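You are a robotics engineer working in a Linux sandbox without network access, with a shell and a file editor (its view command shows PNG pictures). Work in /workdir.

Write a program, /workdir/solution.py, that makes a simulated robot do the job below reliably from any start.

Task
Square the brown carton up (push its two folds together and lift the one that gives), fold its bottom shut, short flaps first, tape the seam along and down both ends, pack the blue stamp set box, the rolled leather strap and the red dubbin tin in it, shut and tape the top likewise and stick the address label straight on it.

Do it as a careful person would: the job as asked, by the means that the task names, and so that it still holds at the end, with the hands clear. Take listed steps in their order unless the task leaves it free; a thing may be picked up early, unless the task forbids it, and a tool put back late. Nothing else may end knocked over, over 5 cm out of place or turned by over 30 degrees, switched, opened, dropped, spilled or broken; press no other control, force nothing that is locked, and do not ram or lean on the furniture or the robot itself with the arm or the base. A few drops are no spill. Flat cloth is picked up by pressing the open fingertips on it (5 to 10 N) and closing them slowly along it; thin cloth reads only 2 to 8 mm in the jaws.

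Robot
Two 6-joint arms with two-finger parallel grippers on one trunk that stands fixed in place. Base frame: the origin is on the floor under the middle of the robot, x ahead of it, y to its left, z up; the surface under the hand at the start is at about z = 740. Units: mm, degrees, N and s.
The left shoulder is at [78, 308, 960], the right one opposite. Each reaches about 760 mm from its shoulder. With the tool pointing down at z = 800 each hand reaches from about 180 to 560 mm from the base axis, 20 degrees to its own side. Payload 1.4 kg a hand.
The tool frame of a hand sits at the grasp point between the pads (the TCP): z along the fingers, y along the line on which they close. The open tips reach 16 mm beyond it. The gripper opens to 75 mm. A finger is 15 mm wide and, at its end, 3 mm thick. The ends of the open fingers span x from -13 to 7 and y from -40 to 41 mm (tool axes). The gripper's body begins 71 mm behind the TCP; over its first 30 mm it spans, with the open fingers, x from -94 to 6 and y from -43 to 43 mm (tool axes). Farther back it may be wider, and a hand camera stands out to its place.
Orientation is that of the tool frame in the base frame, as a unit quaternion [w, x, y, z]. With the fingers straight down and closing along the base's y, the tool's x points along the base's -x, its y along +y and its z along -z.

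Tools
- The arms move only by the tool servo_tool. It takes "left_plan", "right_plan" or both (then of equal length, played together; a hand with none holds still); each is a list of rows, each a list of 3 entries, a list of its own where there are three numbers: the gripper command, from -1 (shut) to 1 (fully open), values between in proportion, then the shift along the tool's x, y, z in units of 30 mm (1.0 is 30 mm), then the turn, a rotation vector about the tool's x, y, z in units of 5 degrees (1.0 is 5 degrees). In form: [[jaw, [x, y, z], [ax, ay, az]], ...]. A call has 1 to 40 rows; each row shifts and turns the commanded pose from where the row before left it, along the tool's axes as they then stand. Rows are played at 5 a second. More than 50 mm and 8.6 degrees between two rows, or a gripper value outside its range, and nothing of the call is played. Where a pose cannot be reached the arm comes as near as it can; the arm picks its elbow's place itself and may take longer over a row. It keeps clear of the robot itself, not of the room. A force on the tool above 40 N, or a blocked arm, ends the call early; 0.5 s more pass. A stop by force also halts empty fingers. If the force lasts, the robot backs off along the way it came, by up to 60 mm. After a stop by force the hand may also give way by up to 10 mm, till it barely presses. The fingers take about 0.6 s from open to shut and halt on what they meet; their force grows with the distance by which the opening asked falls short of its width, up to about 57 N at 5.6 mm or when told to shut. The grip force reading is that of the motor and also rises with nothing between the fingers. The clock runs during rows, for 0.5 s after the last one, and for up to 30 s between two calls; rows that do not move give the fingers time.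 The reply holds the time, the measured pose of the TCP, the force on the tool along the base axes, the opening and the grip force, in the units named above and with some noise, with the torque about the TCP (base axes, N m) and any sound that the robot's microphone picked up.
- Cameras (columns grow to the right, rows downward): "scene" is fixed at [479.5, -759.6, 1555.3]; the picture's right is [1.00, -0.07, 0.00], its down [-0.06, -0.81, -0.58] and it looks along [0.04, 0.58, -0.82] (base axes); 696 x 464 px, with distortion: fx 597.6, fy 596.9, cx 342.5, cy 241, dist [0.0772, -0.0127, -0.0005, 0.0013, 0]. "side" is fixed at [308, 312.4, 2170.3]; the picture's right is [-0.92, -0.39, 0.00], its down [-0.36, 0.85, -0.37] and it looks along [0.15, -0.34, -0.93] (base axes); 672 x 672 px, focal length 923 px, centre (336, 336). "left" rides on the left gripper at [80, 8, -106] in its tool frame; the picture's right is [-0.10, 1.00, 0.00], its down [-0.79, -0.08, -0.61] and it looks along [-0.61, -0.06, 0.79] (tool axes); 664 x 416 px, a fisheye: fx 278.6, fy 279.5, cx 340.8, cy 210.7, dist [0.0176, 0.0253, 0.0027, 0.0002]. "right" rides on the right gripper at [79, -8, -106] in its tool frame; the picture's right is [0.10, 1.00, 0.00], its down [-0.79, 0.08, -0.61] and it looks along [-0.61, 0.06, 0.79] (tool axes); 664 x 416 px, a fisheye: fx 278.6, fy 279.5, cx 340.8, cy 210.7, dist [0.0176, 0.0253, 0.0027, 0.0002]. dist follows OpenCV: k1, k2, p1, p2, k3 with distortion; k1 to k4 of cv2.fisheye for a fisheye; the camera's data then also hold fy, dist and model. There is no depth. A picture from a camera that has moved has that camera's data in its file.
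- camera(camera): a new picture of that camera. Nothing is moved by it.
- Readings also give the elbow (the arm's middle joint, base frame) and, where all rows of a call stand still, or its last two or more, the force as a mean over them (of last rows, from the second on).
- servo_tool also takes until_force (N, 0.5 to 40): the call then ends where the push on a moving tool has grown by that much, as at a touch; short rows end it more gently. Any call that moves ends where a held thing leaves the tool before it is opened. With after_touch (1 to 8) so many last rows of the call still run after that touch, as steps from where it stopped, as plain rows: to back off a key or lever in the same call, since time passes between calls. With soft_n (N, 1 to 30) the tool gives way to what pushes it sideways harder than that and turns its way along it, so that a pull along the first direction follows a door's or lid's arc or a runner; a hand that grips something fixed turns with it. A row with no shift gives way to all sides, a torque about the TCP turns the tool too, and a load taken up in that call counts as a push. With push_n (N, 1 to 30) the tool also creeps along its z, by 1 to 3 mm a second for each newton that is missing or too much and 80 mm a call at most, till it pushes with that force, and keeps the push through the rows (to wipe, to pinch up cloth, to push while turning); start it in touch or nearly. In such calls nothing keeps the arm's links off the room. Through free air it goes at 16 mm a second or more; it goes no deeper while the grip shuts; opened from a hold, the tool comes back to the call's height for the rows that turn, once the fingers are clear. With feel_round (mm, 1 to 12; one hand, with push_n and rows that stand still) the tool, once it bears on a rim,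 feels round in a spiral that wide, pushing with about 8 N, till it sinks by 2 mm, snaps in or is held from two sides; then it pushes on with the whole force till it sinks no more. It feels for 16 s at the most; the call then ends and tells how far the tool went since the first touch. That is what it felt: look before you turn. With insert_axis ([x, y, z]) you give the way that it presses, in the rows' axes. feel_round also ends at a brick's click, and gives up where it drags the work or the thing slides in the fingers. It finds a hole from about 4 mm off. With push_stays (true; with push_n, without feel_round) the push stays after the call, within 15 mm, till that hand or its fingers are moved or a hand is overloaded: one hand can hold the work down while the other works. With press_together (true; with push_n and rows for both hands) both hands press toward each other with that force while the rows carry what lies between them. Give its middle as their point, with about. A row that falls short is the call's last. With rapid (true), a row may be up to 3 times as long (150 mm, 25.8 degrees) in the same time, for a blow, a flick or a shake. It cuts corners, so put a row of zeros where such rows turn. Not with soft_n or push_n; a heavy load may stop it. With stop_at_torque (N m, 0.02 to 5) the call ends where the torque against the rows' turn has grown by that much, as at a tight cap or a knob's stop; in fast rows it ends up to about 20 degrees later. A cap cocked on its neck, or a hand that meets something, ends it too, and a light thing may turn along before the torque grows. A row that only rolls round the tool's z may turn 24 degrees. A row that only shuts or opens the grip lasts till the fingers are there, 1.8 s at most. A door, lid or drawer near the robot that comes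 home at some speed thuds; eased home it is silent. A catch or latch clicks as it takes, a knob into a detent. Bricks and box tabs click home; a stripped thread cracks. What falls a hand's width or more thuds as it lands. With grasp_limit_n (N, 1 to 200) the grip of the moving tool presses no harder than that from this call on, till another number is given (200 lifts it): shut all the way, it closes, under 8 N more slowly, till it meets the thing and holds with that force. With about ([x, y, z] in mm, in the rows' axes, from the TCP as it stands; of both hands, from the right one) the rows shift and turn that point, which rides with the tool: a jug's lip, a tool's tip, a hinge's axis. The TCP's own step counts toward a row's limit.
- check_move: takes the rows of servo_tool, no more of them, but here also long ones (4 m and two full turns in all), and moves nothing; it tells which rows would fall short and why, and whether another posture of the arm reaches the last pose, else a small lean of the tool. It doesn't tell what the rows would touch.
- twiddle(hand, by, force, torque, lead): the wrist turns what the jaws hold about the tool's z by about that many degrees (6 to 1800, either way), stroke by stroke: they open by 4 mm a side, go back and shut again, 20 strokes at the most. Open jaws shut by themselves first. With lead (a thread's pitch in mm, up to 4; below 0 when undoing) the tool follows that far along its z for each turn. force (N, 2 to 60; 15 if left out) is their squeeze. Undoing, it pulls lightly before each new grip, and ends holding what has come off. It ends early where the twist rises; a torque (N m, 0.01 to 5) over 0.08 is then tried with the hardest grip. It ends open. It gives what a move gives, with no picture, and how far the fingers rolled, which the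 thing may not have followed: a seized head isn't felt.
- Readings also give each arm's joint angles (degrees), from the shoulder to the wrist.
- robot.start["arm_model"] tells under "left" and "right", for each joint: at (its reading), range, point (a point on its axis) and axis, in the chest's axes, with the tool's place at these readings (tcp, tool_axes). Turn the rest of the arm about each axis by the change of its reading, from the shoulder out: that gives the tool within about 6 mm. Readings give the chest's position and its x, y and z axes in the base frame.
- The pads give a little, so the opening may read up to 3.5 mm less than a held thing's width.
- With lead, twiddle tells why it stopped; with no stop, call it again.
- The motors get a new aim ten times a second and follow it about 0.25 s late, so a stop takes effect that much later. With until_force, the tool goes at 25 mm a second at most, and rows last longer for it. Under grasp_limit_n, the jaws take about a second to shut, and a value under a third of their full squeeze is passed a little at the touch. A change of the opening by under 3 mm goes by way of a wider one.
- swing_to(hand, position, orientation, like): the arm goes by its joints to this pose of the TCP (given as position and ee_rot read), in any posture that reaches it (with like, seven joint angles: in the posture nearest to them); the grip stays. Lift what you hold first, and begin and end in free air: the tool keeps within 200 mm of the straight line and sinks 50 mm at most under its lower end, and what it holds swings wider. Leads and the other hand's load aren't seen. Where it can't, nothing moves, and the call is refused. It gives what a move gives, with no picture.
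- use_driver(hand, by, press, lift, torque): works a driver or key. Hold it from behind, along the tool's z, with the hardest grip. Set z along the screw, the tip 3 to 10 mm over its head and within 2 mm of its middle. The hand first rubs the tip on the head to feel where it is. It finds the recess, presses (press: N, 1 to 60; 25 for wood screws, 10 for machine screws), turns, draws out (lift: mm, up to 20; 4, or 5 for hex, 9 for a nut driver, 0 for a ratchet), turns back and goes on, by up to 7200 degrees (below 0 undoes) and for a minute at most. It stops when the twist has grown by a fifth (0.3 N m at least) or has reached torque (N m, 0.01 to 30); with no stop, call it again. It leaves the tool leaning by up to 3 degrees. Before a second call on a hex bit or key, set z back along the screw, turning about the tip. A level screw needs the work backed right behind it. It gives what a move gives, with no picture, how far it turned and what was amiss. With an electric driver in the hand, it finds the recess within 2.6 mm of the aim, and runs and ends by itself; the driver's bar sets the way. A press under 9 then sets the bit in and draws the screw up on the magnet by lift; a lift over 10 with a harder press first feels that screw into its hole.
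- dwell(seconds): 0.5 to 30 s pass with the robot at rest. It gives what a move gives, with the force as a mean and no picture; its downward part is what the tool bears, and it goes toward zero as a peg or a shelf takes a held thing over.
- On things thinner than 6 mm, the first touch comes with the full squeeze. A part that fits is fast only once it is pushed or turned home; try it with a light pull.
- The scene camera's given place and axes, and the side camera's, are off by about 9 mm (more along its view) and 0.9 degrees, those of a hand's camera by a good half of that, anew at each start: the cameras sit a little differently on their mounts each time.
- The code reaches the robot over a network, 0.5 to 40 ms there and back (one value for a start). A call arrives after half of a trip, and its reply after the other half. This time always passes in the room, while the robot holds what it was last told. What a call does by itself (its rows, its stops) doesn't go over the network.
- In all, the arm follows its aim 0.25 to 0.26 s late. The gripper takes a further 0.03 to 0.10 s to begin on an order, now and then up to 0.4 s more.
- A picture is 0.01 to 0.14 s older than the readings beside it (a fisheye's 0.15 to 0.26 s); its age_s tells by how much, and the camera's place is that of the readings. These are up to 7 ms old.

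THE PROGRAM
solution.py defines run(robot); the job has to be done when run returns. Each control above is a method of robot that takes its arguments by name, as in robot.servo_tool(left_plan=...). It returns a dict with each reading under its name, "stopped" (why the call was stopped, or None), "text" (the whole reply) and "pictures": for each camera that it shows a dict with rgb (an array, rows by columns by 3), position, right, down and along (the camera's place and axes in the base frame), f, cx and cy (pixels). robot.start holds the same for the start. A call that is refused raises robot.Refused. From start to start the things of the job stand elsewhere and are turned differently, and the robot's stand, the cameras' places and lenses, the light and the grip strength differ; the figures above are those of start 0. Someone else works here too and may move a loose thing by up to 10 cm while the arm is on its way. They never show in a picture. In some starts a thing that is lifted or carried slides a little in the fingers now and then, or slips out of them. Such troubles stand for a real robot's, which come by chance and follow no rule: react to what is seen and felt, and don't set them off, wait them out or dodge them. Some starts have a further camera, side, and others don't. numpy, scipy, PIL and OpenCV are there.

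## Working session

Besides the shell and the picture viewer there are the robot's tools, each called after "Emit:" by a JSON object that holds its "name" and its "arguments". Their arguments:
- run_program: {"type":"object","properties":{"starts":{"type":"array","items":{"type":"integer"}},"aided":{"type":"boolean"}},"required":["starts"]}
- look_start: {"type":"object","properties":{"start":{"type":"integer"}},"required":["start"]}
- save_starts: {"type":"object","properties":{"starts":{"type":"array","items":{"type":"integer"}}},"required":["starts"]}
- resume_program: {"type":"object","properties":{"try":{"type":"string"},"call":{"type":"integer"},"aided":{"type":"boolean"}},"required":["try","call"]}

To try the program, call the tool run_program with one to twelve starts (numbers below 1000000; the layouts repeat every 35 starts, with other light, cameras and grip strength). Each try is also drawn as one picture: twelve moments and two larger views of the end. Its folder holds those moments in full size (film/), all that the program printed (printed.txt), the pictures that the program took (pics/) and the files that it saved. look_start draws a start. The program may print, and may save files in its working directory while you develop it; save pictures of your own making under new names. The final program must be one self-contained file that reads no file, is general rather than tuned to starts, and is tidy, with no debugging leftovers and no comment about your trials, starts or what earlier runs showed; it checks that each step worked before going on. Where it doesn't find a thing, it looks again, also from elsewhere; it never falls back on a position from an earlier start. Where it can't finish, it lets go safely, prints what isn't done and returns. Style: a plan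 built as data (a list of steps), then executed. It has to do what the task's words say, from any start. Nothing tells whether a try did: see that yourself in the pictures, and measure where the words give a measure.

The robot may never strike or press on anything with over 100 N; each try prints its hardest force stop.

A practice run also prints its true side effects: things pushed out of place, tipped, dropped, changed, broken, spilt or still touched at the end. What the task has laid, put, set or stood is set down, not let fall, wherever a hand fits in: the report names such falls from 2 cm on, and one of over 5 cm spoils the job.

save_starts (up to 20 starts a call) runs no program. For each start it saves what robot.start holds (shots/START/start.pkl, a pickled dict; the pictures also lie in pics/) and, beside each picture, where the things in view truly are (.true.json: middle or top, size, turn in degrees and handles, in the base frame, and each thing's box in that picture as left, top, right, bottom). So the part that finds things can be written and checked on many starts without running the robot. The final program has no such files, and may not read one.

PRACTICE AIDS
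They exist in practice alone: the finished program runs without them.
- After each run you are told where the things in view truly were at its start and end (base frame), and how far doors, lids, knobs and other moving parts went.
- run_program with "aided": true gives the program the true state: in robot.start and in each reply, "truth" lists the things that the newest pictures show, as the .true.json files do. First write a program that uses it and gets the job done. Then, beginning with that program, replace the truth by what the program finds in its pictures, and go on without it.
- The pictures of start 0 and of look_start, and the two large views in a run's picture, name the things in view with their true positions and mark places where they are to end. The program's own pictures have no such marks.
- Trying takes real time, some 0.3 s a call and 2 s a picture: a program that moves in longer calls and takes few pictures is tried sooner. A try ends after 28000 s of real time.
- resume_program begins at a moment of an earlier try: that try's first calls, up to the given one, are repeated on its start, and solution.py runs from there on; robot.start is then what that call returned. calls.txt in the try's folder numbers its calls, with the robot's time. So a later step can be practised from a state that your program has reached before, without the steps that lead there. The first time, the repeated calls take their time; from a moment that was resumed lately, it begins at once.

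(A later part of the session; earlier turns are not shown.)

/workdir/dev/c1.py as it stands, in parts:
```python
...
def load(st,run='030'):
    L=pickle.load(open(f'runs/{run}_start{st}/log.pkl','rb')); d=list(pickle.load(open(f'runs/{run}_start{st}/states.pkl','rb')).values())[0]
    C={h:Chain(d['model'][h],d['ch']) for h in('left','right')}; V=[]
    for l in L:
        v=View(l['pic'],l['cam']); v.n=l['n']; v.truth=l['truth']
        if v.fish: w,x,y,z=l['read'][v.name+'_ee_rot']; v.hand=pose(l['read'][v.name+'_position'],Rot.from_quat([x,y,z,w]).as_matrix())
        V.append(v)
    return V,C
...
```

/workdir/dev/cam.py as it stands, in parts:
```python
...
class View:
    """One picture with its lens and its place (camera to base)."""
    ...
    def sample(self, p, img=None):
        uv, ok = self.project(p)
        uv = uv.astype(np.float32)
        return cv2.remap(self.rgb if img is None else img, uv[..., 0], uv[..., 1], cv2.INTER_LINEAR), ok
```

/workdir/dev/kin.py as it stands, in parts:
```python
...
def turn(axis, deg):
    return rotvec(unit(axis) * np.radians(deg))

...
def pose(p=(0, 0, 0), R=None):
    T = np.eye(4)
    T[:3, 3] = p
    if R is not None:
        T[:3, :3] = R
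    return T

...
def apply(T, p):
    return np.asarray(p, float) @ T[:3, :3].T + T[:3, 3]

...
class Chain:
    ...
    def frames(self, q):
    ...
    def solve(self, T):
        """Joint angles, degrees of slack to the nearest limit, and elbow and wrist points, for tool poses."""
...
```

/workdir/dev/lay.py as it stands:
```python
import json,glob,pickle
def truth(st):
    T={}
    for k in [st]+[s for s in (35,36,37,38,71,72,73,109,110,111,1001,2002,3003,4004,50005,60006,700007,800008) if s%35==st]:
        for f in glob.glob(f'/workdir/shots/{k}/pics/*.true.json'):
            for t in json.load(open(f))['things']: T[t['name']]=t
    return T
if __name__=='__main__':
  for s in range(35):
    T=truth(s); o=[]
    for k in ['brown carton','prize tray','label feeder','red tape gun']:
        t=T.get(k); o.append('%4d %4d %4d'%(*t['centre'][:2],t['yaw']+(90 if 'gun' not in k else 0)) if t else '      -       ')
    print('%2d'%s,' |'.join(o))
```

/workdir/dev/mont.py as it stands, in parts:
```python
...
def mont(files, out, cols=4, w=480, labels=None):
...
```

View /workdir/start0/pics/000_scene.png

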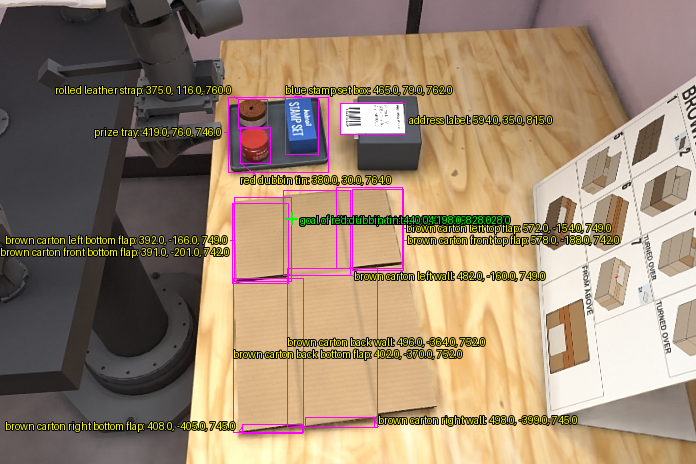

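View /workdir/start0/pics/000_side.png

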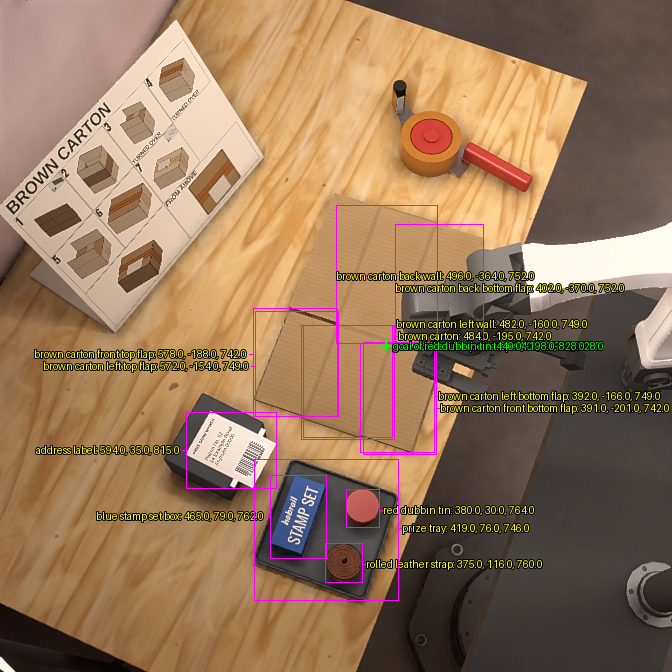

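```bash
cd /workdir && python3 dev/lay.py; ls shots runs; python3 - <<'E'
import sys; sys.path.insert(0,'dev')
from lay import truth
for k,t in truth(1).items(): print({a:b for a,b in t.items() if a!='box'})
E
```

```text
 0  484 -195    4 | 419   76    4 |      -        |      -       
 1  424  -41    6 | 383  225    0 | 563  194    1 |      -       
 2  387 -133   20 | 323  127    1 | 514   94    6 |      -       
 3  524 -115    5 | 483  175    0 |      -        |      -       
 4  477 -133  -12 | 414  109    5 |      -        |      -       
 5  424  -45    0 | 366  208    2 | 593  226  -27 |      -       
 6  437 -105   -5 | 375  126    0 |      -        |      -       
 7  481 -113   20 | 413  178    2 |      -        |      -       
 8  476  -83    1 | 426  154   -1 |      -        |      -       
 9  419 -134    5 | 374  111    0 |      -        |      -       
10  481  -21  -18 | 433  225    0 | 630  218    7 |      -       
11  438 -179   -7 | 381   69   -2 |      -        |      -       
12  434 -118  -16 | 370  172   -3 | 580  135  -38 |      -       
13  475 -114    8 | 420  122   -6 |      -        |      -       
14  385 -134   -2 | 330  106    1 | 558   85    1 |      -       
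15  485 -168  -12 |      -        |      -        |      -       
16  518 -211    4 | 482   69   -1 |      -        |      -       
17  433 -236    1 | 365   10    6 |      -        | 489 -616   23
18  378 -141    0 |      -        |      -        |      -       
19  527 -202  -17 | 468   67    7 |      -        |      -       
20  478 -173   10 | 433   75    0 |      -        |      -       
21  530 -219  -11 | 475   55   -3 |      -        |      -       
22  421 -222  -12 |      -        |      -        |      -       
23  529  -81   -7 | 473  155    7 |      -        |      -       
24  469 -106   -5 | 433  125    0 |      -        |      -       
25  522  -31   -2 | 468  204   -3 |      -        |      -       
26  469  -97   -5 | 419  166   -4 | 626  158  -11 |      -       
27  431 -134    2 |      -        |      -        |      -       
28  420 -227   11 | 369   17    5 | 585   -6  -16 |      -       
29       -        | 460   69   -2 |      -        |      -       
30  428 -244  -15 | 368   11    1 | 606   12   -8 |      -       
31  375 -132    5 | 309  100   -1 |      -        |      -       
32  382 -183   -3 | 331   52   -1 | 530   69   -8 |      -       
33  476 -141    6 | 426  118    4 | 631  128    8 |      -       
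34  437 -187    5 | 363   61   -3 | 592   71  -36 |      -       
runs:
003_start6
005_start6
006_start6
007_start0
008_start1
009_start1
010_start1
011_start1
012_start1
013_start1
014_start1
015_start1
016_start1
017_start1
018_start1
019_start1
020_start1
021_start1
022_start1
023_start1
024_start1
025_start1
026_start1
027_start1
028_start1
029_start1
030_start1
030_start10
030_start17
030_start19
030_start2
030_start30

shots:
0
1
10
1001
109
11
110
111
12
13
14
15
16
17
18
19
2
20
2002
21
22
23
24
25
26
27
28
29
3
30
3003
31
32
33
34
35
36
37
38
4
4004
5
50005
6
60006
7
700007
71
72
73
8
800008
9
{'name': 'brown carton', 'centre': [424.0, -41.0, 742.0], 'size': [240.0, 101.0, 4.0], 'yaw': -84.0, 'tilt': 0, 'foot_top_z': [740.0, 743.0]}
{'name': 'blue stamp set box', 'centre': [429.0, 225.0, 762.0], 'size': [110.0, 50.0, 36.0], 'yaw': -90.0, 'tilt': 0, 'foot_top_z': [744.0, 780.0]}
{'name': 'brown carton inside', 'top': [380.0, -46.0, 828.0], 'size': [228.0, 158.0], 'yaw': -84.0}
{'name': 'rolled leather strap', 'centre': [341.0, 268.0, 760.0], 'size': [52.0, 52.0, 32.0], 'yaw': -90.0, 'tilt': 0, 'foot_top_z': [744.0, 776.0]}
{'name': 'red dubbin tin', 'centre': [341.0, 182.0, 764.0], 'size': [51.0, 51.0, 40.0], 'yaw': -90.0, 'tilt': 0, 'foot_top_z': [744.0, 784.0]}
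{'name': 'address label', 'centre': [537.0, 193.0, 815.0], 'size': [76.0, 114.0, 0.0], 'yaw': -89.0, 'tilt': 0, 'foot_top_z': [814.0, 816.0]}
{'name': 'brown carton left bottom flap', 'centre': [332.0, -15.0, 749.0], 'handles': [[300.0, -46.0, 750.0]], 'moves': 'turns', 'axis': [0.1, -0.99, 0.03], 'pivot': [374.0, -11.0, 749.0], 'now': 0.0, 'shut_open': [90.0, 0.0]}
{'name': 'brown carton front bottom flap', 'centre': [331.0, -51.0, 742.0], 'handles': [[293.0, -15.0, 742.0]], 'moves': 'turns', 'axis': [-0.1, 1.0, 0.0], 'pivot': [374.0, -46.0, 742.0], 'now': 0.0, 'shut_open': [90.0, 0.0]}
{'name': 'brown carton back bottom flap', 'centre': [348.0, -220.0, 752.0], 'handles': [[317.0, -262.0, 752.0]], 'moves': 'turns', 'axis': [0.1, -1.0, 0.0], 'pivot': [391.0, -215.0, 752.0], 'now': 0.0, 'shut_open': [90.0, 0.0]}
{'name': 'brown carton left wall', 'centre': [421.0, -6.0, 749.0], 'moves': 'turns', 'axis': [-1.0, -0.1, 0.0], 'pivot': [429.0, -91.0, 750.0], 'now': 2.0, 'shut_open': [90.0, 0.0]}
{'name': 'brown carton right bottom flap', 'centre': [355.0, -254.0, 745.0], 'handles': [[318.0, -230.0, 744.0]], 'moves': 'turns', 'axis': [-0.1, 0.99, -0.03], 'pivot': [398.0, -250.0, 745.0], 'now': -0.0, 'shut_open': [90.0, 0.0]}
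{'name': 'brown carton back wall', 'centre': [441.0, -210.0, 752.0], 'moves': 'turns', 'axis': [-1.0, -0.1, 0.0], 'pivot': [453.0, -330.0, 750.0], 'now': 178.0, 'shut_open': [90.0, 0.0]}
{'name': 'brown carton right wall', 'centre': [445.0, -246.0, 745.0], 'moves': 'turns', 'axis': [-1.0, -0.1, 0.0], 'pivot': [436.0, -161.0, 743.0], 'now': 2.0, 'shut_open': [90.0, 0.0]}
{'name': 'brown carton left top flap', 'centre': [510.0, 3.0, 749.0], 'handles': [[545.0, 6.0, 749.0]], 'moves': 'turns', 'axis': [-0.1, 0.99, -0.03], 'pivot': [468.0, -2.0, 749.0], 'now': 0.0, 'shut_open': [90.0, 0.0]}
{'name': 'brown carton front top flap', 'centre': [518.0, -32.0, 742.0], 'handles': [[552.0, -29.0, 742.0]], 'moves': 'turns', 'axis': [0.1, -1.0, 0.0], 'pivot': [475.0, -36.0, 742.0], 'now': 0.0, 'shut_open': [90.0, 0.0]}
{'name': 'brown carton back top flap', 'centre': [535.0, -201.0, 752.0], 'handles': [[569.0, -198.0, 752.0]], 'moves': 'turns', 'axis': [-0.1, 1.0, 0.0], 'pivot': [492.0, -205.0, 752.0], 'now': 0.0, 'shut_open': [90.0, 0.0]}
{'name': 'prize tray', 'centre': [383.0, 225.0, 746.0], 'size': [170.0, 180.0, 13.0], 'yaw': -90.0, 'tilt': 0, 'foot_top_z': [740.0, 753.0]}
{'name': 'label feeder', 'centre': [563.0, 194.0, 777.0], 'size': [120.0, 118.0, 75.0], 'yaw': -89.0, 'tilt': 0, 'foot_top_z': [740.0, 815.0]}
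```

```bash
cd /workdir && cat > dev/t5.py <<'E'
import pickle,glob
from kin import *
np.set_printoptions(precision=2,suppress=True,linewidth=200)
for st in (1,2,10,17,19,30):
    tr=pickle.load(open(f'runs/030_start{st}/track.pkl','rb')); d=list(pickle.load(open(f'runs/030_start{st}/states.pkl','rb')).values())[0]
    for h in('left','right'):
        c=Chain(d['model'][h],d['ch']); R=[r for r in tr if r[0]==h]
        Q=np.array([r[1] for r in R]); E=np.array([r[2]-r[1] for r in R])[1:]; S=np.clip(np.diff(Q,axis=0)/2,-1,1); Tau=[]
        for q in Q[1:]:
            F,at,axis=c.frames(q); tau=np.zeros(6)
            for place, weight, last in (((at[1] + at[2]) / 2, 14, 2), ((at[2] + at[3]) / 2, 10, 3), (at[4], 5, 4), (apply(F, [-44, 0, -110]), 9, 6)):
                tau[:last] -= np.cross(axis, place - at)[:last, 2] * weight / 1000
            Tau.append(tau)
        Tau=np.array(Tau); o=[]
        for j in range(6):
            A=np.c_[S[:,j],Tau[:,j]]; x=np.linalg.solve(A.T@A+np.diag([0,.1]),A.T@E[:,j]); o.append([*x,(E[:,j]-A@x).std()])
        o=np.array(o).T; print(st,h[0],'fr',o[0],'g',o[1],'res',o[2])
print(c.sign,c.base,c.offset,c.link,c.upper,c.fore,np.degrees(c.crank),c.wrist)
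E
python3 dev/t5.py; tail -3 runs/030_start1/calls.txt | cut -c1-200; ls -la --time-style=full-iso runs/030_start1 runs/030_start30 | head -30; cat runs/030_start1/*.txt | grep -i -E "real|took" | head
```

```text
1 l fr [-0.11 -0.27  0.03 -0.76 -0.49 -0.93] g [ 0.    0.02 -0.05  0.43  0.16 -0.  ] res [0.1  0.24 0.38 0.49 0.14 0.25]
1 r fr [-0.09 -0.26 -0.06 -0.55 -0.64 -1.2 ] g [ 0.    0.04 -0.06  0.22  0.82  0.  ] res [0.14 0.27 0.42 0.42 0.21 0.35]
2 l fr [-0.14 -0.22 -0.04 -0.75 -0.64 -0.91] g [ 0.    0.02 -0.02  0.28 -0.21 -0.  ] res [0.11 0.14 0.36 0.27 0.17 0.26]
2 r fr [-0.02 -0.27 -0.21 -0.49 -0.54 -0.97] g [ 0.    0.01  0.01 -0.07  1.12 -0.  ] res [0.16 0.29 0.46 0.37 0.22 0.42]
10 l fr [-0.04 -0.32 -0.15 -0.78 -0.64 -0.78] g [ 0.   -0.01  0.05 -0.08  0.39  0.  ] res [0.08 0.15 0.29 0.51 0.19 0.26]
10 r fr [-0.04 -0.32 -0.23 -0.6  -0.52 -1.06] g [ 0.    0.02 -0.01  0.15  0.82  0.  ] res [0.11 0.16 0.24 0.34 0.19 0.33]
17 l fr [-0.06 -0.31 -0.2  -1.02 -0.63 -1.03] g [ 0.    0.   -0.01  0.08 -0.04  0.  ] res [0.09 0.2  0.34 0.48 0.15 0.23]
17 r fr [-0.04 -0.32 -0.22 -0.64 -0.66 -1.28] g [ 0.    0.03 -0.04  0.52  0.85  0.  ] res [0.1  0.16 0.23 0.28 0.29 0.38]
19 l fr [-0.04 -0.19  0.03 -0.82 -0.66 -0.94] g [ 0.   -0.01  0.05 -0.01  0.36  0.  ] res [0.11 0.25 0.4  0.35 0.13 0.24]
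19 r fr [-0.01 -0.19 -0.04 -0.46 -0.52 -1.03] g [ 0.    0.02 -0.02  0.33  1.11 -0.  ] res [0.14 0.23 0.36 0.27 0.26 0.35]
30 l fr [-0.04 -0.26 -0.19 -0.86 -0.51 -0.96] g [ 0.   -0.    0.03  0.13  0.22  0.  ] res [0.07 0.13 0.2  0.56 0.14 0.26]
30 r fr [-0.   -0.28 -0.21 -0.7  -0.63 -0.96] g [ 0.   -0.01  0.05 -0.06  0.63  0.  ] res [0.09 0.14 0.23 0.34 0.23 0.36]
[ 1.  1.  1.  1. -1.  1.] [  59.58 -300.02  959.9 ] 20.026232769388848 73.99852042142561 263.9485557770679 252.27385948995985 13.769666874485539 [ -43.97   -0.02 -166.25]
59 66.3 s camera
60 66.4 s camera
61 67.4 s dwell
runs/030_start1:
total 28684
drwxr-xr-x  4 agent agent     4096 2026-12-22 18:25:14.424314423 +0000 .
drwxr-xr-x 34 agent agent     4096 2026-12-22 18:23:22.659037075 +0000 ..
-rw-r--r--  1 agent agent     1059 1970-01-01 00:00:00.000000000 +0000 calls.txt
drwxr-xr-x  2 agent agent     4096 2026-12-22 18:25:14.404314422 +0000 film
-rw-r--r--  1 agent agent  1705318 1970-01-01 00:00:00.000000000 +0000 film.png
-rw-r--r--  1 agent agent 27605220 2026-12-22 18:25:05.296314038 +0000 log.pkl
-rw-r--r--  1 agent agent      274 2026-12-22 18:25:05.281522217 +0000 out.txt
drwxr-xr-x  2 agent agent     4096 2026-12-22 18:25:04.406174810 +0000 pics
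-rw-r--r--  1 agent agent        0 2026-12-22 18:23:22.180309688 +0000 printed.txt
-rw-r--r--  1 agent agent    15621 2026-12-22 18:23:21.846971894 +0000 solution.py
-rw-r--r--  1 agent agent     7364 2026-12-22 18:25:05.299347569 +0000 states.pkl
-rw-r--r--  1 agent agent     6377 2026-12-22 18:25:05.299556969 +0000 track.pkl

runs/030_start30:
total 28664
drwxr-xr-x  4 agent agent     4096 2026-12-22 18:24:19.516312107 +0000 .
drwxr-xr-x 34 agent agent     4096 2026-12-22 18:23:22.659037075 +0000 ..
-rw-r--r--  1 agent agent     1059 1970-01-01 00:00:00.000000000 +0000 calls.txt
drwxr-xr-x  2 agent agent     4096 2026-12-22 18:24:19.508312106 +0000 film
-rw-r--r--  1 agent agent  1685032 1970-01-01 00:00:00.000000000 +0000 film.png
-rw-r--r--  1 agent agent 27605211 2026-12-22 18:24:10.308311718 +0000 log.pkl
-rw-r--r--  1 agent agent      277 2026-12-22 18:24:10.292311718 +0000 out.txt
drwxr-xr-x  2 agent agent     4096 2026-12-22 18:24:09.544410370 +0000 pics
-rw-r--r--  1 agent agent        0 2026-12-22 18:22:15.889384338 +0000 printed.txt
-rw-r--r--  1 agent agent    15621 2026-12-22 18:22:15.560070542 +0000 solution.py
-rw-r--r--  1 agent agent     7375 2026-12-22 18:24:10.311512809 +0000 states.pkl
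-rw-r--r--  1 agent agent     6377 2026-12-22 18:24:10.311707679 +0000 track.pkl
```

```bash
cd /workdir && cat dev/mont.py; cat > dev/t6.py <<'E'
import pickle
from cam import *
from mont import mont
G=np.stack(np.meshgrid(np.arange(900,150,-5.),np.arange(450,-900,-5.),[740.],indexing='ij'),-1)[:,:,0]
ims=[]
for st in range(35):
    d=pickle.load(open(f'shots/{st}/start.pkl','rb')); im=np.zeros(G.shape,np.uint8)
    for c in('scene','side'):
        a,ok=View(d['pictures'][c]).sample(G); im[ok]=a[ok]
    im=im[...,::-1].copy()
    px=lambda P:np.c_[(450-P[:,1])/5,(900-P[:,0])/5].astype(np.int32)
    cv2.polylines(im,[px(apply(pose([480,-225,0],turn(Z,30)),[[87,122,0],[87,-122,0],[-87,-122,0],[-87,122,0]]))],True,(255,0,0))
    cv2.polylines(im,[px(apply(pose([385,-585,0],turn(Z,40)),[[-115,0,0],[0,0,0],[70,70,0],[190,-36,0]]))],False,(0,255,0))
    ims.append(im)
mont(ims,'v/a.png',6,270,list(range(35)))
E
python3 dev/t6.py
```

```text
import sys, cv2, numpy as np
def mont(files, out, cols=4, w=480, labels=None):
    ims=[]
    for i,f in enumerate(files):
        im=cv2.imread(f) if isinstance(f,str) else f
        h=int(im.shape[0]*w/im.shape[1]); im=cv2.resize(im,(w,h),interpolation=cv2.INTER_AREA if w<im.shape[1] else cv2.INTER_CUBIC)
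        if labels: cv2.putText(im,str(labels[i]),(4,16),0,0.55,(0,255,255),2)
        ims.append(im)
    H=max(i.shape[0] for i in ims)
    ims=[np.pad(i,((0,H-i.shape[0]),(0,0),(0,0))) for i in ims]
    while len(ims)%cols: ims.append(np.zeros_like(ims[0]))
    cv2.imwrite(out,np.vstack([np.hstack(ims[r:r+cols]) for r in range(0,len(ims),cols)]))
if __name__=='__main__':
    out,cols,w=sys.argv[1],int(sys.argv[2]),int(sys.argv[3]); fs=sys.argv[4:]
    mont(fs,out,cols,w,['/'.join(f.split('/')[-3:]).replace('pics/','').replace('.png','') for f in fs])
```

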